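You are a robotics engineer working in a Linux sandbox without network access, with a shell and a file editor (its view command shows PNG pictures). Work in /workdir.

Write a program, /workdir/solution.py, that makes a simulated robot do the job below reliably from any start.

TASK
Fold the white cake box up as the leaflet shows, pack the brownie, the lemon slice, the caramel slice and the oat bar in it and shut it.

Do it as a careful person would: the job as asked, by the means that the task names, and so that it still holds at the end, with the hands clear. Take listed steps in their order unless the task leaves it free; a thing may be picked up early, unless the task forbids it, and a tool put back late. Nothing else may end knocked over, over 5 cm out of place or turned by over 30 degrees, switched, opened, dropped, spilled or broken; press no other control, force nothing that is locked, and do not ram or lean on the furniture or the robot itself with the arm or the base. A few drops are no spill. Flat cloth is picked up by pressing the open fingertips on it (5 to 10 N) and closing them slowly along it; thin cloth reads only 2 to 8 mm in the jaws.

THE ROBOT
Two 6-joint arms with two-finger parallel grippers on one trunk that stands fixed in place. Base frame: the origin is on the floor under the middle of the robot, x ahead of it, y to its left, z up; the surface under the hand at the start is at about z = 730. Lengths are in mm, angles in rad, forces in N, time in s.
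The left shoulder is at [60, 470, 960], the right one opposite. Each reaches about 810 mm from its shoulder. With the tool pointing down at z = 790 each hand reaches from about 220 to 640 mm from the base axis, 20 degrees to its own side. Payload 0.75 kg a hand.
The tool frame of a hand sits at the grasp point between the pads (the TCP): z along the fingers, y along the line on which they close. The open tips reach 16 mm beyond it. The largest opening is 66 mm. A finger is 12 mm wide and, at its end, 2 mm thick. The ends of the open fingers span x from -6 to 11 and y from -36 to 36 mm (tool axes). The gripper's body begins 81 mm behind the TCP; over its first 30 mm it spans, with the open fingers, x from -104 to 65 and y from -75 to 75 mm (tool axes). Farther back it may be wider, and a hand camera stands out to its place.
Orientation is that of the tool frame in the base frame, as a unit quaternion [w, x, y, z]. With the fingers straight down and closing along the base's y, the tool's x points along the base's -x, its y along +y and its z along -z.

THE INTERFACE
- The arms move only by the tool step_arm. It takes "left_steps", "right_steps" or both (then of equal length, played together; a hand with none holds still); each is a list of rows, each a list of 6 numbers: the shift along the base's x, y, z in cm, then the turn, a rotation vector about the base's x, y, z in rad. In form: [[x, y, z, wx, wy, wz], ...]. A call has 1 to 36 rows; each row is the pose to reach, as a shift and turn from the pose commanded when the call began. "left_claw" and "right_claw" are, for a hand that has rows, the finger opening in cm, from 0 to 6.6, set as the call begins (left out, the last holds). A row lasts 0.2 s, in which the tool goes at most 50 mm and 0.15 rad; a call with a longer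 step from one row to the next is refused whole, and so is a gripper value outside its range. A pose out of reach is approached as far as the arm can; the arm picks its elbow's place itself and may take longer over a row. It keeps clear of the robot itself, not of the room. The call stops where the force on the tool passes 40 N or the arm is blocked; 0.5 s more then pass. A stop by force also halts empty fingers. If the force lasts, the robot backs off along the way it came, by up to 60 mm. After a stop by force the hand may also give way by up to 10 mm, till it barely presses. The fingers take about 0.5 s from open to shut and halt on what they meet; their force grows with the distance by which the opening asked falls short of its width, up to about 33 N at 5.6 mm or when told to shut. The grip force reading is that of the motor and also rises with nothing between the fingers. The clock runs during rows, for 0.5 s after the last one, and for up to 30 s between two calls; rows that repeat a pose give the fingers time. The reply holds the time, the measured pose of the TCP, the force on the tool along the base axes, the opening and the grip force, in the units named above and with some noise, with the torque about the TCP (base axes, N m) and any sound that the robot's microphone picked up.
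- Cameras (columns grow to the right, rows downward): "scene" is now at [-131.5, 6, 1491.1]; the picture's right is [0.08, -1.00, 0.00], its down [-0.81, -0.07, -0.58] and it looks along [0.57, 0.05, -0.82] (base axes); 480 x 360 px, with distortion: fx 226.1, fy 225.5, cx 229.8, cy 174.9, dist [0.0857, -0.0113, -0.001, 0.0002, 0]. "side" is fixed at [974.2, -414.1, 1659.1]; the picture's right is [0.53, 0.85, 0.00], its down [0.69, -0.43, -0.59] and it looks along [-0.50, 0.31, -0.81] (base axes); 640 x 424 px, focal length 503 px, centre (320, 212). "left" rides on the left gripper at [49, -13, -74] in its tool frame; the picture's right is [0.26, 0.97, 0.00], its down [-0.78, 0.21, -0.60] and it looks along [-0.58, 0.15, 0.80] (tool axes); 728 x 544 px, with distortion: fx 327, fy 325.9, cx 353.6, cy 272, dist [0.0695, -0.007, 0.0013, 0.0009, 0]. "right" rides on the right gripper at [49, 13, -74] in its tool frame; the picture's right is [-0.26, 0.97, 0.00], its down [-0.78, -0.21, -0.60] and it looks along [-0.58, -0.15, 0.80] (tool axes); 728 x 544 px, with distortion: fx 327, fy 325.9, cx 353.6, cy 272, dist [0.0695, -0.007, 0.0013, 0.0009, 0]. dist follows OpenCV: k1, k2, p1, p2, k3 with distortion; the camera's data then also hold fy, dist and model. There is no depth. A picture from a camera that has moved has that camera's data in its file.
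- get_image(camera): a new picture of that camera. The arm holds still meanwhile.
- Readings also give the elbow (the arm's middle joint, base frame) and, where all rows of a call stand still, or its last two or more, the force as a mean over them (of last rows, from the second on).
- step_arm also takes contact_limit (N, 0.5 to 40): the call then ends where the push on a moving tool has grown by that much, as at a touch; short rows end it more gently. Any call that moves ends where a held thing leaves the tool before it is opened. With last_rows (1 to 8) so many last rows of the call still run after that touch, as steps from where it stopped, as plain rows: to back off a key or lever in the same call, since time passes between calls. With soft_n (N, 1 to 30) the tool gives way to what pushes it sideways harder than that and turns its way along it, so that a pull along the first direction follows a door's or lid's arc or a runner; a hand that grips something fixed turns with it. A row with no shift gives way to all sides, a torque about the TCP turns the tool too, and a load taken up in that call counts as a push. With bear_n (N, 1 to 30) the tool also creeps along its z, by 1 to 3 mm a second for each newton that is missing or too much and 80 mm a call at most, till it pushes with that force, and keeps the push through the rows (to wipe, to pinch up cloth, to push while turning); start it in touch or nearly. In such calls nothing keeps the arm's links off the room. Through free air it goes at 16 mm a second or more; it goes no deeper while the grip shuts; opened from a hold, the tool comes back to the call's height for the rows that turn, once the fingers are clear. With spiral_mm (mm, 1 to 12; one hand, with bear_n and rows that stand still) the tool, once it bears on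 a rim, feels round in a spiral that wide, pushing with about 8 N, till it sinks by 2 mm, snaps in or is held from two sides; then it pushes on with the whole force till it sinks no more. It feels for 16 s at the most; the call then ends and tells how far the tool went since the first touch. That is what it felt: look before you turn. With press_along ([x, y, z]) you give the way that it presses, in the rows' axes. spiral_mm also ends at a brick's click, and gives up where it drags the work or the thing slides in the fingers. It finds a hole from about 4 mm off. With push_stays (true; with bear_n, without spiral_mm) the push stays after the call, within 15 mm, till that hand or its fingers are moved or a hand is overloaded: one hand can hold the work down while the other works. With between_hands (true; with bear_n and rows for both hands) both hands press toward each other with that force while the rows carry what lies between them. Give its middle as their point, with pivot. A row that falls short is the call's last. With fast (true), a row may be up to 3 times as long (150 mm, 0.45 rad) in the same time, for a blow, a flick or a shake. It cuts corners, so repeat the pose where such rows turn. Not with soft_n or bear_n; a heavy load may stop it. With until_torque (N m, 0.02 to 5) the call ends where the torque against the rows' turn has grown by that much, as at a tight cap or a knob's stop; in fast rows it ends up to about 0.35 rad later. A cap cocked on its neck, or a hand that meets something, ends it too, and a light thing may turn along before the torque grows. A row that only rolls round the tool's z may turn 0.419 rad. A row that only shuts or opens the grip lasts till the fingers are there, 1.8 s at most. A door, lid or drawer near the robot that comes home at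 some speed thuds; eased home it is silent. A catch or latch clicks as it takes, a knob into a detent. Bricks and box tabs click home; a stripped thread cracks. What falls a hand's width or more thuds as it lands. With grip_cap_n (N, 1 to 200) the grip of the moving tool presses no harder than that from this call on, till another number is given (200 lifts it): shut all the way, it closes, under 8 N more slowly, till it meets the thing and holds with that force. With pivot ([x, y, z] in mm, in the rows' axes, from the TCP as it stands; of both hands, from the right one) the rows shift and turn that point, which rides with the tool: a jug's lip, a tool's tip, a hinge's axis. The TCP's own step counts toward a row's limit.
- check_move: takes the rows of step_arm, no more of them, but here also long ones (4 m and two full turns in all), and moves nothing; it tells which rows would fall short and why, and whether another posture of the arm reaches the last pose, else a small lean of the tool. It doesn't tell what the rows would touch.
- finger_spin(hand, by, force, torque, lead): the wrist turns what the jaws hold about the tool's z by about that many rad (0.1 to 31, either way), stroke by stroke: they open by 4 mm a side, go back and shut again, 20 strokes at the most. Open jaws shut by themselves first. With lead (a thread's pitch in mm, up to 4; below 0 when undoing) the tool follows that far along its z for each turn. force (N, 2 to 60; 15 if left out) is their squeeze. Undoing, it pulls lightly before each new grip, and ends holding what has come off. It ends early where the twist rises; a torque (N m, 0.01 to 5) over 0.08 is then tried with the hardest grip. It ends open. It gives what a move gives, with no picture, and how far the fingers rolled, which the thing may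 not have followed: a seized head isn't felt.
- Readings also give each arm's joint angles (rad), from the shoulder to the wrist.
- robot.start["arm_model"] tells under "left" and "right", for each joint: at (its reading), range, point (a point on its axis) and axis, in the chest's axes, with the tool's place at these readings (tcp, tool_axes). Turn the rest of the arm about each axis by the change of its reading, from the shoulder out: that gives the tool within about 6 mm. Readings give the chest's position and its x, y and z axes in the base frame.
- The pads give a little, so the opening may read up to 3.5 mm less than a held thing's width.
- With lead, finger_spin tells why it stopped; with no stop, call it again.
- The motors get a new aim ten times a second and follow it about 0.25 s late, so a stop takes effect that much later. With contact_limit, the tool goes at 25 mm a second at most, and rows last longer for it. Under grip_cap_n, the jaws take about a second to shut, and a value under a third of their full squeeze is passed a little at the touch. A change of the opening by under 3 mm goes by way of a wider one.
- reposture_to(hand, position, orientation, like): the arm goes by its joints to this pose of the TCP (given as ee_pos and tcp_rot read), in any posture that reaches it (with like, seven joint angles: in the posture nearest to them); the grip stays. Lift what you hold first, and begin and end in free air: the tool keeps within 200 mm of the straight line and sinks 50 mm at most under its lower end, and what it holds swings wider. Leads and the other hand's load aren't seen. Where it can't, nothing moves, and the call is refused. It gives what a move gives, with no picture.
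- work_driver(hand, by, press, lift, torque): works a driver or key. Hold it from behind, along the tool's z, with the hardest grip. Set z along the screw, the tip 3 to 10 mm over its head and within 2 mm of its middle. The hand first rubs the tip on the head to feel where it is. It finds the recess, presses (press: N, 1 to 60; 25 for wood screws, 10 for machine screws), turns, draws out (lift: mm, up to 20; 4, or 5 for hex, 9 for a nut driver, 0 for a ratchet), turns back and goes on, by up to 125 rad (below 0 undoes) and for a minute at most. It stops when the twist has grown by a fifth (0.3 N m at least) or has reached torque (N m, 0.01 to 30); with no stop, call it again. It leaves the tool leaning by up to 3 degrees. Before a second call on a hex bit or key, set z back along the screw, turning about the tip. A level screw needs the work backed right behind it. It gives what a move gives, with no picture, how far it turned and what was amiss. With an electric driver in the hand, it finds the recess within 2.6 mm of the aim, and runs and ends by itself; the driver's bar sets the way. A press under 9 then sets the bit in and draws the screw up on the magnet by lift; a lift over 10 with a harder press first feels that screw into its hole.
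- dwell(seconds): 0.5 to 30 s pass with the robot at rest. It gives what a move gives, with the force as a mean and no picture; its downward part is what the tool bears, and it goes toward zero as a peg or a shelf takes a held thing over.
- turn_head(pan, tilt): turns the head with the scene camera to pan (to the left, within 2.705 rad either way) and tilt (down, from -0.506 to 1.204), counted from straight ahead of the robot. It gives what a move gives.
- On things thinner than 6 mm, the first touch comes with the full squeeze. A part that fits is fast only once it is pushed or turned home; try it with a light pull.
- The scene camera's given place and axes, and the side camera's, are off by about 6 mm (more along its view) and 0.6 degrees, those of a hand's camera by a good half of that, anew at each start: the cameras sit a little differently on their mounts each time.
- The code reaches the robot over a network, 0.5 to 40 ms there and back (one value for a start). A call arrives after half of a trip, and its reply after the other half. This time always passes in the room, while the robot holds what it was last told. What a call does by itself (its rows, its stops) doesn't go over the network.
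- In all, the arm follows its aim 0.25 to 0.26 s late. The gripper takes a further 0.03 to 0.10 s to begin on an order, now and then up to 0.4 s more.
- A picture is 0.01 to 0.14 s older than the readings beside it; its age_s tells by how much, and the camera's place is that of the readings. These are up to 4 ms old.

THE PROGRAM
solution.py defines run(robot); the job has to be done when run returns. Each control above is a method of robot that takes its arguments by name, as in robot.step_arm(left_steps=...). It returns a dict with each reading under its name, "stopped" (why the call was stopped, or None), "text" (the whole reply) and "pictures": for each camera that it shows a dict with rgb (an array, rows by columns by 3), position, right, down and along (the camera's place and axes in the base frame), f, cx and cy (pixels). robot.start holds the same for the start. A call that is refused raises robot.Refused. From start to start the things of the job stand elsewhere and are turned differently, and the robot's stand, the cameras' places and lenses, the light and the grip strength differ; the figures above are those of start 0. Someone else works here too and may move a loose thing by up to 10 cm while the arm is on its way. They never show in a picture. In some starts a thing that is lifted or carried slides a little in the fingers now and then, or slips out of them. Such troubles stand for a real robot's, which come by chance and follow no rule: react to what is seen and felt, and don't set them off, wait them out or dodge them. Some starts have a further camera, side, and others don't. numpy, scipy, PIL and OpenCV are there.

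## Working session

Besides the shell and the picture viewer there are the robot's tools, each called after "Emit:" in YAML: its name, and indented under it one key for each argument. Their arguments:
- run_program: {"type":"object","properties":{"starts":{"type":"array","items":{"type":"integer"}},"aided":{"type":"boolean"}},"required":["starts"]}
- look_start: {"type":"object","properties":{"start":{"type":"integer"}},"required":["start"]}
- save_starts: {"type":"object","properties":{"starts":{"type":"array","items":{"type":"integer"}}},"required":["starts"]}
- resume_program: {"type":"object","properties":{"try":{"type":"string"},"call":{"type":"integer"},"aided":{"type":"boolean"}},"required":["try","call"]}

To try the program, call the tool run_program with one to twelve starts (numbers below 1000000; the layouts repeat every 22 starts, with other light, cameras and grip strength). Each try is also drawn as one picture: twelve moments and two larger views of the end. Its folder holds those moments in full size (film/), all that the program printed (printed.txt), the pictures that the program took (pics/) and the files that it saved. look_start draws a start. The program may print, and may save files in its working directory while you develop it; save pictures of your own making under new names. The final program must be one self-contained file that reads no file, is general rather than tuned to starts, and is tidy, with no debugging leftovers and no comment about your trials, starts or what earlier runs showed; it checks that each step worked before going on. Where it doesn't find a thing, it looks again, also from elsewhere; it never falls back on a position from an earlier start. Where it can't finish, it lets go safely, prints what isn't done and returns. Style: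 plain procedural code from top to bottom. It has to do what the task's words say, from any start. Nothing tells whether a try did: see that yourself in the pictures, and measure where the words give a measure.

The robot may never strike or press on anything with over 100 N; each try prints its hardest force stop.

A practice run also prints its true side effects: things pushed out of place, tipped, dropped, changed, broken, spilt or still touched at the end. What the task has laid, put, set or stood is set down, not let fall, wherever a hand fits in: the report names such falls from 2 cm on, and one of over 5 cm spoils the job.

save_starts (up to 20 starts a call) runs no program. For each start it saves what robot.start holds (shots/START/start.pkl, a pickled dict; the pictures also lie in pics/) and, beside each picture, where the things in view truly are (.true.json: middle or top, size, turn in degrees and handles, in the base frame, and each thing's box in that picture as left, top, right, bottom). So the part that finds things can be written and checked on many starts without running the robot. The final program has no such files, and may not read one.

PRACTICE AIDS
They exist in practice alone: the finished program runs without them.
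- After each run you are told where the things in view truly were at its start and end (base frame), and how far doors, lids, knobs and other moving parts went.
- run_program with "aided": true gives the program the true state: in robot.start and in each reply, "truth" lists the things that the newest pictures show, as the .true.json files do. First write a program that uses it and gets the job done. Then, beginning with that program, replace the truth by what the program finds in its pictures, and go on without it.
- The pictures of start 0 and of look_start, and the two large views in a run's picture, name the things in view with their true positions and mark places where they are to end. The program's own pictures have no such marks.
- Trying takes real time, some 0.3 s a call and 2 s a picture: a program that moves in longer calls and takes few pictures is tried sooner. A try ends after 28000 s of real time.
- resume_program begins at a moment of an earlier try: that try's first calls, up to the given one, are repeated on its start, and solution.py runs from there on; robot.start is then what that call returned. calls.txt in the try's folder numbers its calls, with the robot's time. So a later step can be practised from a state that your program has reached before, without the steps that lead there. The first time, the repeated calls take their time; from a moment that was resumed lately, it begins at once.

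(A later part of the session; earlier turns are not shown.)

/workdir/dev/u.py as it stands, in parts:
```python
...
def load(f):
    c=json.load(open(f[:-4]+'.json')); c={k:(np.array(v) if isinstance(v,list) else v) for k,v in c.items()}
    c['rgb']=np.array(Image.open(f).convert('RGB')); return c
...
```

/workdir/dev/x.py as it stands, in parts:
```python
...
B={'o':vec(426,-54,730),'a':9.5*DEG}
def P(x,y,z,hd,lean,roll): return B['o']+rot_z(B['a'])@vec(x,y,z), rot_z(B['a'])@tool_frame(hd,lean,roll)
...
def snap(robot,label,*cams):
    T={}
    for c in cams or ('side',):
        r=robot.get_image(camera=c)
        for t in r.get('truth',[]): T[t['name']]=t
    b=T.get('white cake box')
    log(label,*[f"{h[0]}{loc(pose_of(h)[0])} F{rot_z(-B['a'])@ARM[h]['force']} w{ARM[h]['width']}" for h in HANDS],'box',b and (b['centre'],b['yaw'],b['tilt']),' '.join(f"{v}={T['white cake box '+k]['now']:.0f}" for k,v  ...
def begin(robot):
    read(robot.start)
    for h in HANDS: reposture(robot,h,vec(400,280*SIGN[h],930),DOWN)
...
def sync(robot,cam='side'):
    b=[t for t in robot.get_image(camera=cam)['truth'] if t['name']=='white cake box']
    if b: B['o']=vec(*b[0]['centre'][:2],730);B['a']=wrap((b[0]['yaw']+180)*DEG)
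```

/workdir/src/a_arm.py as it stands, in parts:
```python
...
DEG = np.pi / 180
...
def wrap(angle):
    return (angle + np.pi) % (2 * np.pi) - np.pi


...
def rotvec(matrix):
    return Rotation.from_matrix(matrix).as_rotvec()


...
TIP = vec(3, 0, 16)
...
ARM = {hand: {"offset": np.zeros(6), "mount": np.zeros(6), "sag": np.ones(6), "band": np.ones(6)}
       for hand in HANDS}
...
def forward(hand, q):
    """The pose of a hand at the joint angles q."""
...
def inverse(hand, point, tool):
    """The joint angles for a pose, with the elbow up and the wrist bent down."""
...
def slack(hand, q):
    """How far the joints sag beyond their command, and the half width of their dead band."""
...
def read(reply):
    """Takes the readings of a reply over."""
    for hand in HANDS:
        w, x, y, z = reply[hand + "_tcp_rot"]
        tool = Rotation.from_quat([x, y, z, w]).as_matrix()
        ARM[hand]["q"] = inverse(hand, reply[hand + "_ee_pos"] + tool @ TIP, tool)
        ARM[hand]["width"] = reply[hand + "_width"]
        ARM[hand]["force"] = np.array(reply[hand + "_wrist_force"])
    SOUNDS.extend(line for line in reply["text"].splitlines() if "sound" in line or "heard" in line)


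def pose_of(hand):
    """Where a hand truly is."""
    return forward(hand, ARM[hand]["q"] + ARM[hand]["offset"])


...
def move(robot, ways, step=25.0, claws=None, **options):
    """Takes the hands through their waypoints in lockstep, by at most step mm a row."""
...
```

Emit:
run_program:
  starts: [13]
  aided: true

```text
start 13: the program ran to its end; ended at 41 s after 29 calls; force stops 1, the hardest at 40 N; side effects: none; picture: runs/016_start13/film.png
truly, at the start (base frame, mm): white cake box middle [426.0, -54.0, 731.0], turned -171.0 degrees; brownie middle [276.0, 260.0, 746.0], turned -93.0 degrees; white cake box inside top [426.0, -56.0, 733.0], turned -171.0 degrees; lemon slice middle [348.0, 259.0, 744.0], turned -98.0 degrees; caramel slice middle [420.0, 253.0, 745.0], turned -100.0 degrees; oat bar middle [491.0, 239.0, 745.0], turned -94.0 degrees; chimney biscuit middle [468.0, 478.0, 766.0], turned -90.0 degrees; white cake box right front ear middle [282.0, 36.0, 731.0], turned to -0.0 degrees (shut 90.0, open 0.0); white cake box right side middle [300.0, -75.0, 731.0], turned to 0.0 degrees (shut 90.0, open 0.0); forked tree biscuit middle [516.0, 478.0, 776.0], turned -90.0 degrees; forked tree biscuit middle [564.0, 478.0, 776.0], turned -90.0 degrees; white cake box front wall middle [407.0, 57.0, 731.0], turned to -0.0 degrees (shut 90.0, open 0.0); white cake box wall top middle [402.0, 85.0, 731.0], turned to -0.0 degrees (shut 90.0, open 0.0); snowman biscuit middle [516.0, 563.0, 775.0], turned -90.0 degrees; white cake box right back ear middle [319.0, -185.0, 731.0], turned to 0.0 degrees (shut 90.0, open 0.0); fence biscuit middle [468.0, 563.0, 760.0], turned -90.0 degrees
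truly, at the end (base frame, mm): white cake box middle [457.0, -38.0, 731.0], turned -171.0 degrees; brownie middle [276.0, 260.0, 746.0], turned -93.0 degrees; white cake box inside top [457.0, -40.0, 733.0], turned -171.0 degrees; lemon slice middle [348.0, 259.0, 744.0], turned -98.0 degrees; caramel slice middle [420.0, 253.0, 745.0], turned -100.0 degrees; oat bar middle [491.0, 239.0, 745.0], turned -94.0 degrees; white cake box right side middle [331.0, -57.0, 733.0], turned to 3.5 degrees (shut 90.0, open 0.0); white cake box right back ear middle [348.0, -168.0, 733.0], turned to 0.7 degrees (shut 90.0, open 0.0); white cake box right front ear middle [314.0, 54.0, 733.0], turned to 0.3 degrees (shut 90.0, open 0.0); white cake box back wall middle [474.0, -149.0, 732.0], turned to 0.1 degrees (shut 90.0, open 0.0); small steel tray middle [383.0, 252.0, 735.0], turned -96.0 degrees; white cake box right lid wing middle [375.0, -276.0, 732.0], turned to 0.2 degrees (shut 90.0, open 0.0); white cake box front wall middle [440.0, 73.0, 732.0], turned to 0.7 degrees (shut 90.0, open 0.0); white cake box wall top middle [435.0, 102.0, 732.0], turned to -0.2 degrees (shut 90.0, open 0.0); white cake box inner wall middle [431.0, 130.0, 732.0], turned to -0.1 degrees (shut 90.0, open 0.0); chimney biscuit middle [468.0, 478.0, 766.0], turned -90.0 degrees
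truly, parts that move: white cake box right front ear turns from 90 (shut) to 0 (open) degrees: -0 at the start, -0 to 0.3 on the way, 0.3 at the end; white cake box right side turns from 90 (shut) to 0 (open) degrees: 0 at the start, 0 to 8.3 on the way, 3.5 at the end; white cake box front wall turns from 90 (shut) to 0 (open) degrees: -0 at the start, -0 to 0.7 on the way, 0.7 at the end; white cake box wall top turns from 90 (shut) to 0 (open) degrees: -0 at the start, -0.2 to -0 on the way, -0.2 at the end; white cake box right back ear turns from 90 (shut) to 0 (open) degrees: 0 at the start, 0 to 0.7 on the way, 0.7 at the end; white cake box inner wall turns from 90 (shut) to 0 (open) degrees: -0 at the start, -0.1 to -0 on the way, -0.1 at the end; white cake box right lid wing turns from 90 (shut) to 0 (open) degrees: 0 at the start, 0 to 0.2 on the way, 0.2 at the end; white cake box lid turns from 90 (shut) to 0 (open) degrees: 0 at the start, -0.2 to 0 on the way, -0.2 at the end
```

```bash
cd /workdir && cat $(ls -dt runs/*|head -1)/log.txt | sed 's/ l\[[^r]*r\[/ r[/'
```

```text
above r[-125.1  -20.9    9.2] F[ 0.7 -0.4  2.5] w66.0 box ([426.0, -54.0, 731.0], -171.0, 0) 
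down r[-121.7  -18.4    1.9] F[-8.8 -8.3 14.6] w65.4 box ([427.0, -53.0, 731.0], -171.0, 0) 
grip r[-119.5  -16.6    1.8] F[-8.3 -6.4 11.3] w57.5 box ([431.0, -52.0, 731.0], -171.0, 0) 
l-5 r[-118.4  -15.7    5.2] F[-7.6 -6.  11.5] w55.6 box ([432.0, -50.0, 731.0], -171.0, 0) Sn=8
l-15 r[-114.9  -15.6    8.3] F[-2.7 -2.3  5.1] w37.1 box ([432.0, -50.0, 731.0], -171.0, 0) Sn=3
l-25 r[-106.8  -18.6    4.1] F[-3.9 -2.3  3.8] w0.3 box ([425.0, -52.0, 731.0], -170.0, 0) Sn=3
l-35 r[-94.2 -15.1   3.3] F[-12.   -7.4  10.5] w0.3 box ([435.0, -48.0, 731.0], -171.0, 0) Sn=3
open r[-94.6  -9.   21. ] F[-2.2 -1.1  1.5] w56.0 box ([457.0, -38.0, 731.0], -171.0, 0) Sn=4 Ebn=1 F=1 stopped in row 2 (right hand): the force on the tool passed its limit at 40 N (the readings are from after the stop); the commanded pose is now the measured one[]
rel r[-129.5  -15.9   79.8] F[ 6.   5.8 -2.3] w56.0 box ([457.0, -38.0, 731.0], -171.0, 0) Sn=4 Ebn=1 F=1
later r[-129.5  -15.9   79.8] F[ 6.   5.8 -2.3] w56.0 box ([457.0, -38.0, 731.0], -171.0, 0) Sn=4 Ebn=1 F=1
```

```bash
cd /workdir && sed -i 's/        ARM\[hand\]\["force"\] = np.array(reply\[hand + "_wrist_force"\])/&\n        ARM[hand]["torque"] = np.array(reply[hand + "_torque"])\n        ARM[hand]["grip"] = reply[hand + "_grip_force"]/' src/a_arm.py && sed -i "s/ w{ARM\[h\]\['width'\]}\" for h in HANDS\]/ T{rot_z(-B['a'])@ARM[h]['torque']*10} w{ARM[h]['width']} g{ARM[h]['grip']}\" for h in SHOW]/; s/^LOG=\[\]/LOG=[];SHOW=list(HANDS)/" dev/x.py && cat > dev/e5.py <<'E'
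def exp(robot):
    begin(robot);SHOW[:]=['right']
    for z,st in ((100,25),(15,25),(-4,6)):
        move(robot,{'left':[P(0,70,z,-70,30,0)],'right':[P(0,-170,z,60,10,0)]},st,claws={'left':0,'right':0})
    B['o']=B['o']+[60,0,0]
    move(robot,{'left':[P(0,70,z,-70,30,0),P(0,70,20,-70,30,0),P(0,170,90,-70,30,0)],'right':[P(0,-170,z,60,10,0),P(0,-170,20,60,10,0)]},8)
    sync(robot)
    def Q(xin,zin,lean,w,y=-20):
        return P(xin-w/2*np.cos(lean*DEG),y,zin-w/2*np.sin(lean*DEG),0,lean,90)
    move(robot,{'right':[Q(-90.6,60,2.2,66),Q(-90.6,12,2.2,66)]},claws={'right':66})
    snap(robot,'above','right')
    move(robot,{'right':[Q(-90.6,-4,2.2,66)]},4)
    snap(robot,'down','right')
    move(robot,{'right':[Q(-90.6,-4,2.2,62)]*5},4,claws={'right':0},grip_cap_n=20)
    snap(robot,'grip','right')
    for lean in (-2,-6):
        move(robot,{'right':[Q(-90.6,-4,lean,62)]},4)
        snap(robot,f'l{lean}','right')
    move(robot,{'right':[ARM['right']['aim']]*2},claws={'right':66})
    snap(robot,'open','right')
    O=(0,35,90)
    move(robot,{'right':[Q(-100,15,-5,66),Q(-100,70,0,66)]},8)
    sync(robot)
    move(robot,{'right':[P(-162,-40,50,*O),P(-162,-40,10,*O)],'left':[P(-40,70,90,-70,30,0),P(-40,70,15,-70,30,0)]},claws={'right':0})
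    move(robot,{'left':[P(-40,70,-15,-70,30,0)],'right':[P(-160,-40,1,*O)]},5)
    snap(robot,'down','right')
    move(robot,{'right':[P(-146,-40,1,*O)]},3)
    snap(robot,'push','right')
    for a in (10,20,30,10,45,60,75,90):
        move(robot,{'right':[P(-101.6-42*np.cos(a*DEG),-40,1.5+42*np.sin(a*DEG),*O)]},4)
        snap(robot,f'a{a}','right')
    move(robot,{'right':[P(-160,-40,60,*O)]},8)
    snap(robot,'rel','side','right')
    robot.dwell(seconds=20)
    snap(robot,'later','side','right')
E
cat src/a_arm.py dev/x.py dev/e5.py > solution.py
```

```text
(no output)
```

Emit:
run_program:
  starts: [13]
  aided: true

```text
start 13: the program ran to its end; ended at 66 s after 48 calls; force stops 0; side effects: bake box is still touched; picture: runs/017_start13/film.png
truly, at the start (base frame, mm): white cake box middle [426.0, -54.0, 731.0], turned -171.0 degrees; brownie middle [276.0, 260.0, 746.0], turned -93.0 degrees; white cake box inside top [426.0, -56.0, 733.0], turned -171.0 degrees; lemon slice middle [348.0, 259.0, 744.0], turned -98.0 degrees; caramel slice middle [420.0, 253.0, 745.0], turned -100.0 degrees; oat bar middle [491.0, 239.0, 745.0], turned -94.0 degrees; chimney biscuit middle [468.0, 478.0, 766.0], turned -90.0 degrees; white cake box right front ear middle [282.0, 36.0, 731.0], turned to -0.0 degrees (shut 90.0, open 0.0); white cake box right side middle [300.0, -75.0, 731.0], turned to 0.0 degrees (shut 90.0, open 0.0); forked tree biscuit middle [516.0, 478.0, 776.0], turned -90.0 degrees; forked tree biscuit middle [564.0, 478.0, 776.0], turned -90.0 degrees; white cake box front wall middle [407.0, 57.0, 731.0], turned to -0.0 degrees (shut 90.0, open 0.0); white cake box wall top middle [402.0, 85.0, 731.0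], turned to -0.0 degrees (shut 90.0, open 0.0); snowman biscuit middle [516.0, 563.0, 775.0], turned -90.0 degrees; white cake box right back ear middle [319.0, -185.0, 731.0], turned to 0.0 degrees (shut 90.0, open 0.0); fence biscuit middle [468.0, 563.0, 760.0], turned -90.0 degrees
truly, at the end (base frame, mm): white cake box middle [500.0, -57.0, 731.0], turned -174.0 degrees; brownie middle [276.0, 260.0, 746.0], turned -93.0 degrees; white cake box inside top [500.0, -58.0, 733.0], turned -174.0 degrees; lemon slice middle [348.0, 259.0, 744.0], turned -98.0 degrees; caramel slice middle [420.0, 253.0, 745.0], turned -100.0 degrees; oat bar middle [491.0, 239.0, 745.0], turned -94.0 degrees; white cake box front wall middle [488.0, 55.0, 732.0], turned to 0.2 degrees (shut 90.0, open 0.0); white cake box wall top middle [485.0, 84.0, 732.0], turned to -0.1 degrees (shut 90.0, open 0.0); white cake box right side middle [373.0, -70.0, 731.0], turned to 0.0 degrees (shut 90.0, open 0.0); white cake box right front ear middle [362.0, 42.0, 732.0], turned to 0.0 degrees (shut 90.0, open 0.0); white cake box inner wall middle [482.0, 112.0, 732.0], turned to -0.0 degrees (shut 90.0, open 0.0); white cake box right back ear middle [385.0, -181.0, 732.0], turned to 0.4 degrees (shut 90.0, open 0.0); white cake box left front ear middle [614.0, 68.0, 732.0], turned to 0.3 degrees (shut 90.0, open 0.0); white cake box left side middle [626.0, -43.0, 732.0], turned to 0.2 degrees (shut 90.0, open 0.0); white cake box back wall middle [511.0, -168.0, 732.0], turned to 0.0 degrees (shut 90.0, open 0.0); white cake box right lid wing middle [407.0, -290.0, 732.0], turned to 0.3 degrees (shut 90.0, open 0.0)
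truly, parts that move: white cake box right front ear turns from 90 (shut) to 0 (open) degrees: -0 at the start, -0 to -0 on the way, 0 at the end; white cake box right side turns from 90 (shut) to 0 (open) degrees: 0 at the start, -0.1 to 10.2 on the way, 0 at the end; white cake box front wall turns from 90 (shut) to 0 (open) degrees: -0 at the start, -0 to 0.4 on the way, 0.2 at the end; white cake box wall top turns from 90 (shut) to 0 (open) degrees: -0 at the start, -0.1 to -0 on the way, -0.1 at the end; white cake box right back ear turns from 90 (shut) to 0 (open) degrees: 0 at the start, 0 to 0.5 on the way, 0.4 at the end; white cake box inner wall turns from 90 (shut) to 0 (open) degrees: -0 at the start, -0 to -0 on the way, -0 at the end; white cake box right lid wing turns from 90 (shut) to 0 (open) degrees: 0 at the start, 0 to 0.3 on the way, 0.3 at the end; white cake box lid turns from 90 (shut) to 0 (open) degrees: 0 at the start, 0 to 0 on the way, 0 at the end
```

```bash
cd /workdir && cat $(ls -dt runs/*|head -1)/log.txt
```

```text
above r[-124.3  -18.8   10. ] F[0.9 1.7 2.6] T[-0.5  0.9  0.3] w65.9 g0.1 box ([475.0, -51.0, 732.0], -170.0, 0) 
down r[-122.5  -18.7    1.9] F[-7.1 -5.8 14.6] T[-2.6  1.5 -1.3] w65.0 g0.0 box ([476.0, -50.0, 731.0], -170.0, 0) 
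grip r[-119.2  -14.5    2.2] F[-6.  -3.3 12.7] T[-2.  -1.5 -1.5] w43.3 g17.8 box ([487.0, -48.0, 731.0], -172.0, 0) Sn=2
l-2 r[-120.4  -13.7    5. ] F[-7.6 -6.4 11.3] T[ 0.5 -3.9 -0.9] w37.2 g14.9 box ([489.0, -48.0, 731.0], -172.0, 0) Sn=7
l-6 r[-120.2  -13.8    7. ] F[-7.6 -4.4 10.9] T[ 0.  -4.6 -0.9] w36.7 g18.3 box ([489.0, -48.0, 731.0], -172.0, 0) Sn=10
open r[-121.2  -13.     7.7] F[-1.9 -0.4  0.7] T[-0.3 -0.5 -0.5] w66.2 g0.1 box ([494.0, -47.0, 732.0], -173.0, 0) 
down r[-159.9  -39.9    0.9] F[-4.2 -4.8  4.5] T[-0.5 -0.  -0.2] w0.0 g19.3 box ([498.0, -55.0, 731.0], -174.0, 0) 
push r[-150.1  -37.7    1.1] F[-7.8 -6.1  5.7] T[-0.6 -0.2 -1. ] w0.0 g19.7 box ([499.0, -55.0, 731.0], -174.0, 0) 
a10 r[-142.5  -39.4    9.1] F[-1.  -1.3 -3.9] T[0.9 0.2 0.3] w0.0 g20.2 box ([499.0, -56.0, 731.0], -174.0, 0) 
a20 r[-141.3  -40.    16.2] F[ 2.4  3.7 -5.2] T[0.6 0.1 0.2] w0.0 g19.6 box ([499.0, -56.0, 731.0], -174.0, 0) 
a30 r[-138.8  -39.1   22.6] F[-1.1 -0.9 -5. ] T[1.1 0.4 0.6] w0.0 g19.4 box ([499.0, -56.0, 731.0], -174.0, 0) 
a10 r[-142.8  -41.1    8.4] F[1.9 2.2 2.4] T[-0.9 -0.4 -0.3] w0.0 g19.7 box ([499.0, -56.0, 731.0], -174.0, 0) 
a45 r[-131.3  -40.1   31.1] F[-0.9 -0.4 -4.5] T[ 1.4 -0.2  0.4] w0.0 g19.3 box ([499.0, -56.0, 731.0], -174.0, 0) 
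a60 r[-122.5  -40.3   38.5] F[-0.9 -0.5 -3.2] T[0.8 0.8 0.6] w0.0 g19.7 box ([499.0, -56.0, 731.0], -174.0, 0) 
a75 r[-112.6  -40.6   41.7] F[-5.6 -5.3  1.1] T[ 0.7 -0.4 -0.3] w0.0 g19.6 box ([499.0, -56.0, 731.0], -174.0, 0) 
a90 r[-101.6  -38.9   43.2] F[-5.  -5.1  1.9] T[ 0.8 -0.4  0.1] w0.0 g19.5 box ([499.0, -56.0, 731.0], -174.0, 0) 
rel r[-160.8  -40.7   59.4] F[ 3.8  4.7 -2.9] T[0.4 0.8 1. ] w0.0 g19.6 box ([499.0, -56.0, 731.0], -174.0, 0) 
later r[-160.8  -40.7   59.4] F[ 3.8  4.7 -2.9] T[0.4 0.8 1. ] w0.0 g19.6 box ([500.0, -57.0, 731.0], -174.0, 0) 
```

```bash
cd /workdir && cat > dev/e5.py <<'E'
def exp(robot):
    begin(robot);SHOW[:]=['right']
    def Q(x,z,lean=0,y=-97): return P(x,y,z,0,lean,90)
    move(robot,{'right':[Q(-128,60),Q(-128,12)],'left':[P(-40,70,90,-70,40,0),P(-40,70,15,-70,40,0)]},claws={'right':58,'left':0})
    move(robot,{'right':[Q(-128,-1)],'left':[P(-40,70,-10,-70,40,0)]},4)
    snap(robot,'down','right')
    move(robot,{'right':[Q(-133,-1)]},2)
    snap(robot,'slide','right')
    move(robot,{'right':[Q(-138,-2)]},2)
    snap(robot,'slide','right')
    move(robot,{'right':[Q(-138,-3),Q(-130,-3)]},2,claws={'right':0})
    snap(robot,'grip','right')
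    def A(a): return Q(-101.6-26.5*np.cos(a*DEG),.5+26.5*np.sin(a*DEG),-a)
    for a in (5,10,20,30,40):
        move(robot,{'right':[A(a)]},4)
        snap(robot,f'a{a}','right')
    move(robot,{'right':[ARM['right']['aim']]*2},claws={'right':49})
    snap(robot,'open','right')
    move(robot,{'right':[Q(-90,70,-40)]},8)
    snap(robot,'rel','side','right')
    robot.dwell(seconds=20)
    snap(robot,'later','side','right')
E
cat src/a_arm.py dev/x.py dev/e5.py > solution.py
```

```text
(no output)
```

Emit:
run_program:
  starts: [13]
  aided: true

```text
start 13: the program ran to its end; ended at 42 s after 29 calls; force stops 0; side effects: bake box is still touched; picture: runs/018_start13/film.png
truly, at the start (base frame, mm): white cake box middle [426.0, -54.0, 731.0], turned -171.0 degrees; brownie middle [276.0, 260.0, 746.0], turned -93.0 degrees; white cake box inside top [426.0, -56.0, 733.0], turned -171.0 degrees; lemon slice middle [348.0, 259.0, 744.0], turned -98.0 degrees; caramel slice middle [420.0, 253.0, 745.0], turned -100.0 degrees; oat bar middle [491.0, 239.0, 745.0], turned -94.0 degrees; chimney biscuit middle [468.0, 478.0, 766.0], turned -90.0 degrees; white cake box right front ear middle [282.0, 36.0, 731.0], turned to -0.0 degrees (shut 90.0, open 0.0); white cake box right side middle [300.0, -75.0, 731.0], turned to 0.0 degrees (shut 90.0, open 0.0); forked tree biscuit middle [516.0, 478.0, 776.0], turned -90.0 degrees; forked tree biscuit middle [564.0, 478.0, 776.0], turned -90.0 degrees; white cake box front wall middle [407.0, 57.0, 731.0], turned to -0.0 degrees (shut 90.0, open 0.0); white cake box wall top middle [402.0, 85.0, 731.0], turned to -0.0 degrees (shut 90.0, open 0.0); snowman biscuit middle [516.0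, 563.0, 775.0], turned -90.0 degrees; white cake box right back ear middle [319.0, -185.0, 731.0], turned to 0.0 degrees (shut 90.0, open 0.0); fence biscuit middle [468.0, 563.0, 760.0], turned -90.0 degrees
truly, at the end (base frame, mm): white cake box middle [432.0, -64.0, 731.0], turned -172.0 degrees; brownie middle [276.0, 260.0, 746.0], turned -93.0 degrees; white cake box inside top [432.0, -66.0, 733.0], turned -172.0 degrees; lemon slice middle [348.0, 259.0, 744.0], turned -98.0 degrees; caramel slice middle [420.0, 253.0, 745.0], turned -100.0 degrees; oat bar middle [491.0, 239.0, 745.0], turned -94.0 degrees; white cake box front wall middle [416.0, 47.0, 732.0], turned to 0.0 degrees (shut 90.0, open 0.0); white cake box wall top middle [412.0, 75.0, 732.0], turned to -0.0 degrees (shut 90.0, open 0.0); white cake box right front ear middle [290.0, 29.0, 732.0], turned to 0.6 degrees (shut 90.0, open 0.0); white cake box right back ear middle [322.0, -193.0, 732.0], turned to 0.0 degrees (shut 90.0, open 0.0); white cake box inner wall middle [408.0, 104.0, 732.0], turned to -0.0 degrees (shut 90.0, open 0.0); white cake box right side middle [306.0, -83.0, 732.0], turned to 0.0 degrees (shut 90.0, open 0.0); white cake box back wall middle [448.0, -175.0, 732.0], turned to 0.0 degrees (shut 90.0, open 0.0); white cake box right lid wing middle [348.0, -301.0, 732.0], turned to 0.1 degrees (shut 90.0, open 0.0); white cake box left front ear middle [541.0, 65.0, 732.0], turned to 0.0 degrees (shut 90.0, open 0.0); white cake box lid middle [463.0, -281.0, 732.0], turned to -0.0 degrees (shut 90.0, open 0.0)
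truly, parts that move: white cake box right front ear turns from 90 (shut) to 0 (open) degrees: -0 at the start, -0 to 0.6 on the way, 0.6 at the end; white cake box right side turns from 90 (shut) to 0 (open) degrees: 0 at the start, -0.1 to 0 on the way, 0 at the end; white cake box front wall turns from 90 (shut) to 0 (open) degrees: -0 at the start, -0 to -0 on the way, 0 at the end; white cake box wall top turns from 90 (shut) to 0 (open) degrees: -0 at the start, -0 to -0 on the way, -0 at the end; white cake box right back ear turns from 90 (shut) to 0 (open) degrees: 0 at the start, 0 to 0.1 on the way, 0 at the end; white cake box inner wall turns from 90 (shut) to 0 (open) degrees: -0 at the start, -0 to -0 on the way, -0 at the end; white cake box right lid wing turns from 90 (shut) to 0 (open) degrees: 0 at the start, 0 to 0.1 on the way, 0.1 at the end; white cake box lid turns from 90 (shut) to 0 (open) degrees: 0 at the start, 0 to 0 on the way, -0 at the end
```

```bash
cd /workdir && cat $(ls -dt runs/*|head -1)/log.txt
```

```text
down r[-124.   -95.2    2.7] F[-2.2 -4.1  8.6] T[-1.5 -1.2 -0.9] w57.6 g0.0 box ([430.0, -60.0, 731.0], -171.0, 0) 
slide r[-127.6  -96.2    3. ] F[ 5.7  4.1 -1.6] T[ 0.2 -1.9  1.4] w58.4 g0.3 box ([430.0, -63.0, 731.0], -172.0, 0) 
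slide r[-129.   -96.2    2.7] F[ 7.7  4.1 -0.8] T[-0.4 -2.   1.5] w58.9 g1.2 box ([430.0, -64.0, 731.0], -172.0, 0) 
grip r[-138.4  -95.8    3. ] F[-18.4 -10.3  25.4] T[-1.1  0.6 -1.9] w0.0 g19.2 box ([430.0, -64.0, 731.0], -172.0, 0) Efn=1
a5 r[-131.8  -95.4    3.1] F[-7.7 -3.8  4.6] T[-0.3 -0.8 -0.1] w0.0 g19.8 box ([431.0, -64.0, 731.0], -172.0, 0) Efn=1
a10 r[-126.9  -98.1    4.9] F[-5.8 -3.2  2.3] T[ 0.2 -0.5 -0.2] w0.0 g20.4 box ([431.0, -64.0, 731.0], -172.0, 0) Efn=1
a20 r[-125.5  -97.5    8.8] F[-5.9 -2.9  3.2] T[-0.6 -0.6 -0.1] w0.0 g20.0 box ([431.0, -64.0, 731.0], -172.0, 0) Efn=1
a30 r[-124.5  -97.4   13.8] F[-7.3 -3.8  2.6] T[ 0.1 -0.7 -0.3] w0.0 g19.9 box ([431.0, -64.0, 731.0], -172.0, 0) Efn=1
a40 r[-120.6  -98.1   17.6] F[-8.1 -3.8  2.6] T[-0.3 -1.2 -0.2] w0.0 g20.0 box ([431.0, -64.0, 731.0], -172.0, 0) Efn=1
open r[-121.9  -97.5   18.6] F[-1.8 -3.3  4.2] T[-0.3 -0.4  0. ] w47.9 g0.1 box ([431.0, -64.0, 731.0], -172.0, 0) Efn=1
rel r[-89.8 -97.6  68.9] F[-1.1 -0.  -3. ] T[ 1.4 -0.9  0.1] w48.8 g0.1 box ([432.0, -64.0, 731.0], -172.0, 0) Efn=1
later r[-89.8 -97.6  68.9] F[-1.1 -0.  -3. ] T[ 1.4 -0.9  0.1] w48.8 g0.1 box ([432.0, -64.0, 731.0], -172.0, 0) Efn=1
```

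```bash
cd /workdir && sed -n 1,22p dev/e4.py; cat > dev/k3.py <<'E'
exec(open('src/a_arm.py').read())
import pickle
np.set_printoptions(precision=2,suppress=True,linewidth=220)
K=pickle.load(open('runs/012_start13/k.pkl','rb'))
def jac(h,q):
    p,R=forward(h,q);p=p-R@TIP;J=[]
    for i in range(6):
        d=np.zeros(6);d[i]=1e-5;p2,R2=forward(h,q+d);J.append(np.r_[(p2-R2@TIP-p)/1000,rotvec(R2@R.T)]/1e-5)
    return np.array(J).T
print(len(K))
for k,d in K[:22]:
  for h in ('right',):
    c,q,aim,pose,F,T=d[h];qc=inverse(h,*c);s,b=slack(h,q)
    print(k,'e',wrap(qc+s-q)/DEG,'tau',-jac(h,q).T@np.r_[F,T],'F',F,'d',pose[0]-aim[0])
E
python3 dev/k3.py
```

```text
def exp(robot):
    begin(robot);out=[];rng=np.random.default_rng(1)
    def rec(k):
        r=robot.dwell(seconds=.5);read(r)
        out.append((k,{h:(ARM[h]['command'],ARM[h]['q'],ARM[h]['aim'],pose_of(h),r[h+'_wrist_force'],r[h+'_torque']) for h in HANDS}))
    for k,(a,b) in enumerate((((0,100,-70,20,0),(0,-200,30,0,0)),((80,100,-50,40,90),(120,-50,40,30,90)),((-100,100,-60,0,90),(-100,-100,100,20,0)))):
        def at(z,d=np.zeros(6)): return {'left':[P(a[0]+d[0],a[1]+d[1],z+d[2],*a[2:])],'right':[P(b[0]+d[3],b[1]+d[4],z+d[5],*b[2:])]}
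        move(robot,at(60),claws={'left':0,'right':0});move(robot,at(12))
        for z in (8,6,4,3,2,1,0,-2,-4):
            move(robot,at(z),3);rec(k)
        for i in range(14):
            move(robot,at(-3,rng.normal(size=6)*2.5),3);rec(k)
        move(robot,at(60))
    pickle.dump(out,open('k.pkl','wb'))
    move(robot,{h:[(vec(400,280*SIGN[h],930),DOWN)] for h in HANDS})
    out=[]
    def rows(h,ps):
        p0,R0=ARM[h]['command'];return [np.r_[(p-R@TIP-p0+R0@TIP)/10,rotvec(R@R0.T)].tolist() for p,R in ps]
    def good(h,p,R):
        q=inverse(h,p,R);return q[2]>.45 and q[4]>.3 and abs(q[5])<2.8 and abs(q[3])<2 and q[1]<1.18
    while len(out)<60:
        h='right';R=tool_frame(rng.uniform(-30,150),rng.uniform(0,50),rng.uniform(-180,180));y=rng.uniform(-150,-50);z=rng.uniform(730,790)
69
0 e [-0.3   0.51  0.68  0.19 -0.4   0.04] tau [-0.34  1.66  0.97  0.01  0.05  0.11] F [0.4, 0.8, 3.5] d [-0.39  0.19 -0.86]
0 e [-0.24  0.59  0.69  0.07 -0.31 -0.56] tau [-0.18  1.44  1.09 -0.05  0.19 -0.02] F [1.1, 1.1, 2.7] d [ 0.04  0.23 -0.37]
0 e [-0.24  0.67  0.49 -0.1  -0.2  -0.57] tau [-0.45  0.64  0.5  -0.12  0.08  0.01] F [0.2, 1.2, 1.2] d [-0.56 -0.08 -0.47]
0 e [-0.22  0.8   0.39 -0.12 -0.1   0.16] tau [-0.21  2.87  1.97 -0.06  0.33 -0.04] F [1.6, 1.5, 5.5] d [-0.3  -0.3   0.12]
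0 e [-0.13  0.84 -0.14  0.01 -0.46  0.09] tau [-0.65  0.08 -2.77 -0.18 -1.82  0.09] F [-8.8, -3.5, 4.4] d [-0.05 -0.52  1.13]
0 e [-0.06  0.99  0.35  0.26 -0.42 -0.47] tau [ 0.08  3.47  1.56 -0.01 -0.2  -0.08] F [0.0, 0.0, 8.0] d [ 0.09 -0.42  2.02]
0 e [-0.06  1.12  0.32  0.26 -0.53 -0.32] tau [ 0.28  3.31  0.24  0.05 -0.95 -0.08] F [-3.6, -2.5, 9.4] d [ 0.1  -0.43  3.02]
0 e [-0.03  1.4   0.11  0.26 -0.77  0.02] tau [ 0.03  4.16 -0.    0.06 -1.45 -0.01] F [-5.5, -3.1, 12.4] d [ 0.09 -0.63  5.12]
0 e [ 0.13  1.59 -0.32  0.26 -1.04  0.32] tau [-0.1   4.28 -1.67  0.13 -2.64  0.12] F [-10.4, -5.8, 15.4] d [ 0.49 -0.62  6.92]
0 e [ 0.56 -0.17  0.69  0.55 -0.5  -0.08] tau [0.7  1.76 2.6  0.3  1.05 0.06] F [6.1, 1.5, 1.4] d [ 3.8  -2.23  5.26]
0 e [-0.24  1.3  -0.43  0.26 -0.56 -0.33] tau [-0.52  2.53 -1.91 -0.15 -2.13  0.01] F [-9.5, -4.0, 10.4] d [ 0.28 -0.22  4.76]
0 e [-0.16  1.46 -0.27  0.28 -0.98 -0.04] tau [-0.04  3.79 -2.1  -0.01 -2.74 -0.03] F [-11.2, -6.0, 14.5] d [ 1.57 -0.38  6.64]
0 e [ 0.5  -0.39  0.76  0.17 -0.31  0.39] tau [0.69 0.7  1.68 0.47 0.92 0.13] F [4.7, 0.6, -0.6] d [ 2.67 -1.16  3.78]
0 e [-0.48  1.32  0.66  0.15 -0.2  -0.75] tau [-0.63  4.96  1.65 -0.21 -0.5  -0.05] F [-2.8, 0.1, 12.0] d [1.93 3.2  5.31]
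0 e [-0.1   1.3  -0.53 -0.   -0.19 -0.26] tau [ 0.18  2.35 -1.9  -0.06 -2.03 -0.08] F [-8.8, -5.1, 9.7] d [ 1.08 -0.29  4.35]
0 e [-0.52  0.18  0.7  -0.04  0.26 -0.46] tau [-0.84  1.75  3.04 -0.36  1.5  -0.08] F [5.3, 5.2, 0.4] d [4.74 4.99 8.09]
0 e [ 0.36  1.48  0.01  0.06 -0.    0.42] tau [ 0.32  2.63  0.06  0.31 -0.73  0.14] F [-3.2, -2.9, 7.4] d [5.25 1.88 7.49]
0 e [ 0.58  0.76  0.92 -0.06  0.09  0.46] tau [0.44 3.47 3.06 0.25 1.04 0.08] F [4.3, 1.1, 5.2] d [7.39 0.75 7.65]
0 e [-0.35  1.39  0.54 -0.14  0.05  0.05] tau [-0.67  4.22  1.89 -0.23 -0.08  0.02] F [-1.1, 1.0, 9.4] d [3.37 3.62 6.92]
0 e [ 0.53  0.8   0.99  0.03 -0.16  0.45] tau [0.47 4.93 3.97 0.25 0.93 0.07] F [5.5, 1.7, 8.6] d [6.72 0.54 7.28]
0 e [ 0.66  1.48 -0.26  0.34 -0.57  0.53] tau [ 0.14  3.19 -1.6   0.23 -2.08  0.1 ] F [-8.9, -5.5, 11.7] d [ 3.77 -2.54  6.83]
0 e [-0.23  1.88  0.29  0.03 -1.03 -0.05] tau [-0.44  7.45  1.94 -0.19 -1.34  0.  ] F [-4.7, -1.5, 19.2] d [1.63 1.13 9.6 ]
```

```bash
cd /workdir && cat > dev/e5.py <<'E'
def exp(robot):
    begin(robot);SHOW[:]=['right']
    for s in (-1,1):
        lean=-s*8
        def Q(r,a,z=0,y=-50):
            p,R=P(s*(101.6+r*np.cos(a*DEG)),y,z+r*np.sin(a*DEG),0,lean,90)
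            d=R[:,1]*np.sign(R[2,1]); return p+d*33,R
        move(robot,{'right':[Q(56,0,80),Q(56,0,10)],'left':[P(0,60,90,-70,40,0),P(0,60,15,-70,40,0)]},claws={'right':66,'left':0})
        move(robot,{'left':[P(0,63,-20,-70,40,0)]},4)
        sync(robot,'right')
        move(robot,{'right':[Q(56,0,6),Q(56,0,0)]},3)
        snap(robot,'down','right')
        move(robot,{'right':[Q(33,0,1)],'left':[(ARM['left']['aim'][0]+[s*8,0,0],ARM['left']['aim'][1])]},4)
        snap(robot,'push','right')
        for a in (20,40):
            move(robot,{'right':[Q(33,a,2)]},3)
            snap(robot,f'a{a}','right')
        p,R=pose_of('right')
        move(robot,{'right':[(p,R),(p+[s*20,0,0],R)]},8)
        snap(robot,'rel','right')
        robot.dwell(seconds=10)
        snap(robot,'later','right','side')
        move(robot,{'right':[Q(65,0,80)],'left':[pose_of('left'),P(0,60,60,-70,40,0)]})
        sync(robot,'right')
E
cat src/a_arm.py dev/x.py dev/e5.py > solution.py
```

```text
(no output)
```

Emit:
run_program:
  starts: [13]
  aided: true

```text
start 13: the program ran to its end; ended at 61 s after 38 calls; force stops 0; side effects: none; picture: runs/019_start13/film.png
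truly, at the start (base frame, mm): white cake box middle [426.0, -54.0, 731.0], turned -171.0 degrees; brownie middle [276.0, 260.0, 746.0], turned -93.0 degrees; white cake box inside top [426.0, -56.0, 733.0], turned -171.0 degrees; lemon slice middle [348.0, 259.0, 744.0], turned -98.0 degrees; caramel slice middle [420.0, 253.0, 745.0], turned -100.0 degrees; oat bar middle [491.0, 239.0, 745.0], turned -94.0 degrees; chimney biscuit middle [468.0, 478.0, 766.0], turned -90.0 degrees; white cake box right front ear middle [282.0, 36.0, 731.0], turned to -0.0 degrees (shut 90.0, open 0.0); white cake box right side middle [300.0, -75.0, 731.0], turned to 0.0 degrees (shut 90.0, open 0.0); forked tree biscuit middle [516.0, 478.0, 776.0], turned -90.0 degrees; forked tree biscuit middle [564.0, 478.0, 776.0], turned -90.0 degrees; white cake box front wall middle [407.0, 57.0, 731.0], turned to -0.0 degrees (shut 90.0, open 0.0); white cake box wall top middle [402.0, 85.0, 731.0], turned to -0.0 degrees (shut 90.0, open 0.0); snowman biscuit middle [516.0, 563.0, 775.0], turned -90.0 degrees; white cake box right back ear middle [319.0, -185.0, 731.0], turned to 0.0 degrees (shut 90.0, open 0.0); fence biscuit middle [468.0, 563.0, 760.0], turned -90.0 degrees
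truly, at the end (base frame, mm): white cake box middle [446.0, -65.0, 731.0], turned -169.0 degrees; brownie middle [276.0, 260.0, 746.0], turned -93.0 degrees; white cake box inside top [447.0, -67.0, 733.0], turned -169.0 degrees; lemon slice middle [348.0, 259.0, 744.0], turned -98.0 degrees; caramel slice middle [420.0, 253.0, 745.0], turned -100.0 degrees; oat bar middle [491.0, 239.0, 745.0], turned -94.0 degrees; white cake box front wall middle [425.0, 45.0, 732.0], turned to 0.2 degrees (shut 90.0, open 0.0); white cake box wall top middle [420.0, 73.0, 732.0], turned to -0.0 degrees (shut 90.0, open 0.0); white cake box inner wall middle [414.0, 101.0, 732.0], turned to -0.0 degrees (shut 90.0, open 0.0); white cake box left back ear middle [593.0, -150.0, 732.0], turned to 0.0 degrees (shut 90.0, open 0.0); white cake box back wall middle [468.0, -175.0, 731.0], turned to 0.0 degrees (shut 90.0, open 0.0); white cake box left side middle [571.0, -41.0, 732.0], turned to 0.2 degrees (shut 90.0, open 0.0); white cake box left front ear middle [550.0, 70.0, 732.0], turned to 0.2 degrees (shut 90.0, open 0.0); white cake box right front ear middle [300.0, 21.0, 732.0], turned to 0.0 degrees (shut 90.0, open 0.0); white cake box right side middle [322.0, -89.0, 732.0], turned to 0.1 degrees (shut 90.0, open 0.0); white cake box left lid wing middle [604.0, -261.0, 732.0], turned to 0.1 degrees (shut 90.0, open 0.0)
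truly, parts that move: white cake box right front ear turns from 90 (shut) to 0 (open) degrees: -0 at the start, -0 to -0 on the way, 0 at the end; white cake box right side turns from 90 (shut) to 0 (open) degrees: 0 at the start, 0 to 7.1 on the way, 0.1 at the end; white cake box front wall turns from 90 (shut) to 0 (open) degrees: -0 at the start, -0 to 0.3 on the way, 0.2 at the end; white cake box wall top turns from 90 (shut) to 0 (open) degrees: -0 at the start, -0 to -0 on the way, -0 at the end; white cake box right back ear turns from 90 (shut) to 0 (open) degrees: 0 at the start, 0 to 0 on the way, 0 at the end; white cake box inner wall turns from 90 (shut) to 0 (open) degrees: -0 at the start, -0 to -0 on the way, -0 at the end; white cake box right lid wing turns from 90 (shut) to 0 (open) degrees: 0 at the start, 0 to 0 on the way, 0 at the end; white cake box lid turns from 90 (shut) to 0 (open) degrees: 0 at the start, 0 to 0 on the way, -0 at the end
```

```bash
cd /workdir && cat $(ls -dt runs/*|head -1)/log.txt
```

```text
down r[-125.7  -51.1    5.1] F[-2.6 -1.5  6.4] T[-0.3  2.6  0.2] w66.0 g0.2 box ([433.0, -64.0, 731.0], -171.0, 0) 
push r[-117.7  -47.2    4.3] F[-16.6  -8.9  10.4] T[0.8 4.1 1.5] w66.0 g0.6 box ([434.0, -60.0, 731.0], -170.0, 0) 
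a20 r[-109.1  -51.6   10.8] F[-4.1 -1.3 -6.7] T[-1.   0.4  0.8] w66.0 g0.3 box ([439.0, -57.0, 732.0], -167.0, 0) Sn=7
a40 r[-94.2 -50.3  27.3] F[-1.1 -0.2 -4.8] T[ 0.9 -0.7 -1. ] w66.0 g0.0 box ([440.0, -57.0, 731.0], -167.0, 0) 
rel r[-114.1  -47.6   26.7] F[ 5.6  4.8 -4.4] T[-0.6  0.8  0.5] w66.0 g0.0 box ([440.0, -57.0, 731.0], -167.0, 0) 
later r[-114.1  -47.6   26.7] F[ 5.6  4.8 -4.4] T[-0.6  0.8  0.5] w66.0 g0.0 box ([439.0, -57.0, 731.0], -167.0, 0) 
down r[ 66.6 -73.6  29.5] F[ 9.9  5.7 -0.6] T[-0.1  0.5  0.2] w66.0 g0.1 box ([443.0, -63.0, 731.0], -168.0, 0)  None['right hand out of reach, approached as far as the arm can: row 14 (row 14: joint 2 at its end (1 is at the shoulder); short by 16.0 mm and 0.0 rad)'] None['right hand out of reach, approached as far as the arm can: row 14 (row 14: joint 2 at its end (1 is at the shoulder); short by 3.0 mm and 0.0 rad)']
push r[ 74.  -70.3  40.1] F[5.7 2.4 0.2] T[-0.1  1.   0.5] w66.0 g0.1 box ([445.0, -64.0, 731.0], -169.0, 0)  None['right hand out of reach, approached as far as the arm can: row 3 (row 3: joint 2 at its end (1 is at the shoulder); short by 3.0 mm and 0.0 rad)']
a20 r[ 62.  -67.8  29.4] F[-8.6 -4.3  0.2] T[-0.2 -1.   0.5] w66.0 g0.1 box ([445.0, -65.0, 731.0], -169.0, 0) 
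a40 r[ 64.7 -63.8  46.5] F[ 2.8  0.8 -2.6] T[ 0.8 -0.4  0.4] w66.0 g0.1 box ([446.0, -65.0, 731.0], -169.0, 0) 
rel r[ 76.4 -72.1  63. ] F[-12.3  -5.7   0.5] T[-0.  -1.  -0.8] w66.0 g0.0 box ([446.0, -65.0, 731.0], -169.0, 0) 
later r[ 76.4 -72.1  63. ] F[-12.3  -5.7   0.5] T[-0.  -1.  -0.8] w66.0 g0.0 box ([446.0, -65.0, 731.0], -169.0, 0) 
```

```bash
cd /workdir && cat > dev/e5.py <<'E'
def exp(robot):
    begin(robot)
    for s,h,g,L,push,angs in ((1,'left','right',106.7,16,(8,14,20,30,45)),(-1,'right','left',258,14,(3,6,10,15,22,30))):
        SHOW[:]=[h]
        def Q(r,a,z=0,x=0):
            p,R=P(x,s*(86.6+r*np.cos(a*DEG)),z+r*np.sin(a*DEG),-90*s,12,90*s)
            d=R[:,1]*np.sign(R[2,1]); return p+d*20,R
        H=lambda z:P(0,-s*40,z,60*s,30,0)
        move(robot,{h:[Q(L+6,0,80),Q(L+6,0,10)],g:[H(90),H(15)]},claws={h:40,g:0})
        move(robot,{g:[H(-12)]},4)
        sync(robot)
        move(robot,{h:[Q(L+6,0,6),Q(L+5,0,0)]},3)
        snap(robot,'down','side',h)
        move(robot,{h:[Q(L-push,0,.5)]},4)
        snap(robot,'push','side',h)
        for a in angs:
            move(robot,{h:[Q(L-push,a,2)]},3)
            snap(robot,f'a{a}','side',h,g)
        p,R=pose_of(h)
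        move(robot,{h:[(p,R),(p+[0,s*50,0],R)]},8)
        snap(robot,'rel','side',h,g)
        robot.dwell(seconds=10)
        snap(robot,'later','side',h,g)
        move(robot,{h:[Q(L+20,0,100)],g:[pose_of(g),H(100)]})
        sync(robot)
E
cat src/a_arm.py dev/x.py dev/e5.py > solution.py
```

```text
(no output)
```

Emit:
run_program:
  starts: [13]
  aided: true

```text
start 13: the program ran to its end; ended at 72 s after 84 calls; force stops 0; side effects: none; picture: runs/020_start13/film.png
truly, at the start (base frame, mm): white cake box middle [426.0, -54.0, 731.0], turned -171.0 degrees; brownie middle [276.0, 260.0, 746.0], turned -93.0 degrees; white cake box inside top [426.0, -56.0, 733.0], turned -171.0 degrees; lemon slice middle [348.0, 259.0, 744.0], turned -98.0 degrees; caramel slice middle [420.0, 253.0, 745.0], turned -100.0 degrees; oat bar middle [491.0, 239.0, 745.0], turned -94.0 degrees; chimney biscuit middle [468.0, 478.0, 766.0], turned -90.0 degrees; white cake box right front ear middle [282.0, 36.0, 731.0], turned to -0.0 degrees (shut 90.0, open 0.0); white cake box right side middle [300.0, -75.0, 731.0], turned to 0.0 degrees (shut 90.0, open 0.0); forked tree biscuit middle [516.0, 478.0, 776.0], turned -90.0 degrees; forked tree biscuit middle [564.0, 478.0, 776.0], turned -90.0 degrees; white cake box front wall middle [407.0, 57.0, 731.0], turned to -0.0 degrees (shut 90.0, open 0.0); white cake box wall top middle [402.0, 85.0, 731.0], turned to -0.0 degrees (shut 90.0, open 0.0); snowman biscuit middle [516.0, 563.0, 775.0], turned -90.0 degrees; white cake box right back ear middle [319.0, -185.0, 731.0], turned to 0.0 degrees (shut 90.0, open 0.0); fence biscuit middle [468.0, 563.0, 760.0], turned -90.0 degrees
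truly, at the end (base frame, mm): white cake box middle [444.0, -55.0, 731.0], turned -171.0 degrees; brownie middle [276.0, 260.0, 746.0], turned -93.0 degrees; white cake box inside top [444.0, -57.0, 733.0], turned -171.0 degrees; lemon slice middle [348.0, 259.0, 744.0], turned -98.0 degrees; caramel slice middle [420.0, 253.0, 745.0], turned -100.0 degrees; oat bar middle [491.0, 239.0, 745.0], turned -94.0 degrees; white cake box lid flap middle [492.0, -373.0, 732.0], turned to 0.8 degrees (shut 90.0, open 0.0); white cake box front wall middle [427.0, 56.0, 732.0], turned to 0.4 degrees (shut 90.0, open 0.0); white cake box wall top middle [423.0, 84.0, 732.0], turned to -0.4 degrees (shut 90.0, open 0.0); white cake box inner wall middle [418.0, 112.0, 732.0], turned to -0.2 degrees (shut 90.0, open 0.0); white cake box lid middle [477.0, -272.0, 732.0], turned to -0.1 degrees (shut 90.0, open 0.0); white cake box right side middle [318.0, -74.0, 732.0], turned to 0.2 degrees (shut 90.0, open 0.0); white cake box right front ear middle [301.0, 37.0, 732.0], turned to 0.0 degrees (shut 90.0, open 0.0); white cake box left side middle [570.0, -36.0, 732.0], turned to 0.1 degrees (shut 90.0, open 0.0); white cake box left front ear middle [552.0, 75.0, 732.0], turned to 0.0 degrees (shut 90.0, open 0.0); white cake box back wall middle [461.0, -166.0, 732.0], turned to 0.1 degrees (shut 90.0, open 0.0)
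truly, parts that move: white cake box right front ear turns from 90 (shut) to 0 (open) degrees: -0 at the start, -0 to -0 on the way, 0 at the end; white cake box right side turns from 90 (shut) to 0 (open) degrees: 0 at the start, 0 to 0.2 on the way, 0.2 at the end; white cake box front wall turns from 90 (shut) to 0 (open) degrees: -0 at the start, -0 to 7.9 on the way, 0.4 at the end; white cake box wall top turns from 90 (shut) to 0 (open) degrees: -0 at the start, -0.4 to 7.4 on the way, -0.4 at the end; white cake box right back ear turns from 90 (shut) to 0 (open) degrees: 0 at the start, 0 to 0.3 on the way, 0.3 at the end; white cake box inner wall turns from 90 (shut) to 0 (open) degrees: -0 at the start, -0.2 to 6.7 on the way, -0.2 at the end; white cake box right lid wing turns from 90 (shut) to 0 (open) degrees: 0 at the start, 0 to 0 on the way, 0 at the end; white cake box lid turns from 90 (shut) to 0 (open) degrees: 0 at the start, -0.2 to 12.7 on the way, -0.1 at the end
```

```bash
cd /workdir && cat $(ls -dt runs/*|head -1)/log.txt
```

```text
down l[ -0.5 178.2   4.4] F[-4.6  5.6  2.2] T[0.9 0.5 0.2] w39.9 g0.1 box ([433.0, -47.0, 731.0], -171.0, 0) 
push l[  1.4 172.3   3.3] F[-12.4  20.9  13. ] T[ 3.2 -0.3  0.8] w42.3 g4.9 box ([434.0, -47.0, 731.0], -171.0, 0) 
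a8 l[  4.1 170.8  10.5] F[-0.9  7.7 -4.9] T[ 0.5 -0.2 -0.7] w41.5 g4.2 box ([436.0, -48.0, 731.0], -171.0, 0) F=3 T=1 I=1
a14 l[  4.9 169.7  20.1] F[-2.1  9.7 -4.1] T[ 0.4 -0.5 -0.5] w41.6 g3.5 box ([436.0, -48.0, 731.0], -171.0, 0) F=5 T=4 I=4
a20 l[  5.9 166.8  30.2] F[-1.9 10.1 -3.8] T[-0.1 -0.4 -1. ] w41.3 g3.6 box ([437.0, -48.0, 731.0], -171.0, 0) F=8 T=7 I=7
a30 l[ -0.4 145.   51.5] F[-0.9  0.7 -4.4] T[-0.3 -0.5 -0.8] w39.9 g0.1 box ([437.0, -48.0, 731.0], -171.0, 0) F=1
a45 l[  0.2 131.4  70.2] F[-0.1  1.4 -4.1] T[-0.6 -0.4 -0.5] w39.9 g0.1 box ([437.0, -48.0, 731.0], -171.0, 0) F=1
rel l[  6.9 180.5  70.7] F[ 4.1 -6.6 -3.8] T[1.  0.6 0.4] w39.9 g0.1 box ([437.0, -48.0, 731.0], -171.0, 0) F=1
later l[  6.9 180.5  70.7] F[ 4.1 -6.6 -3.8] T[1.  0.6 0.4] w39.9 g0.1 box ([438.0, -48.0, 731.0], -171.0, 0) F=1
down r[   0.1 -330.2    4.9] F[-7.7 -0.2  4.9] T[-0.9  0.7 -0.7] w40.1 g0.1 box ([443.0, -54.0, 731.0], -171.0, 0) 
push r[   1.  -324.7    4.8] F[ 5.  -4.9  0.8] T[-1.   0.7  0.4] w40.7 g2.1 box ([443.0, -54.0, 731.0], -171.0, 0) 
a3 r[   0.4 -324.4   18.9] F[ 7.  -5.6 -4.7] T[-0.7 -1.4  0.3] w41.1 g2.4 box ([443.0, -54.0, 731.0], -171.0, 0) L=2
a6 r[   0.8 -323.2   32.3] F[-0.1 -4.9 -4.3] T[-0.7 -1.   0.1] w41.1 g2.1 box ([443.0, -54.0, 731.0], -171.0, 0) L=4
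a10 r[   1.1 -321.2   47.7] F[-1.7 -5.3 -3.4] T[-0.6 -1.  -0.1] w40.7 g1.9 box ([443.0, -54.0, 731.0], -171.0, 0) L=6
a15 r[   1.6 -316.4   69.4] F[-0.5 -5.4 -4.1] T[-1.1 -1.1  0.7] w40.6 g1.6 box ([443.0, -54.0, 731.0], -171.0, 0) B=8 L=9 Fl=1
a22 r[   1.6 -306.4   98.3] F[-0.5 -4.7 -3. ] T[-0.2 -1.3  0.2] w40.7 g1.9 box ([443.0, -54.0, 731.0], -171.0, 0) B=11 L=13 Fl=2
a30 r[   0.1 -278.7  128.5] F[-0.9 -0.9 -4.8] T[ 0.7 -1.3 -0.1] w39.9 g0.0 box ([443.0, -55.0, 731.0], -171.0, 0) Fl=1
rel r[  -7.9 -329.   128.7] F[ 8.3  0.5 -2.4] T[-0.3 -0.5 -0.4] w39.9 g0.0 box ([443.0, -55.0, 731.0], -171.0, 0) Fl=1
later r[  -7.9 -329.   128.7] F[ 8.3  0.5 -2.4] T[-0.3 -0.5 -0.4] w39.9 g0.0 box ([444.0, -55.0, 731.0], -171.0, 0) Fl=1
```

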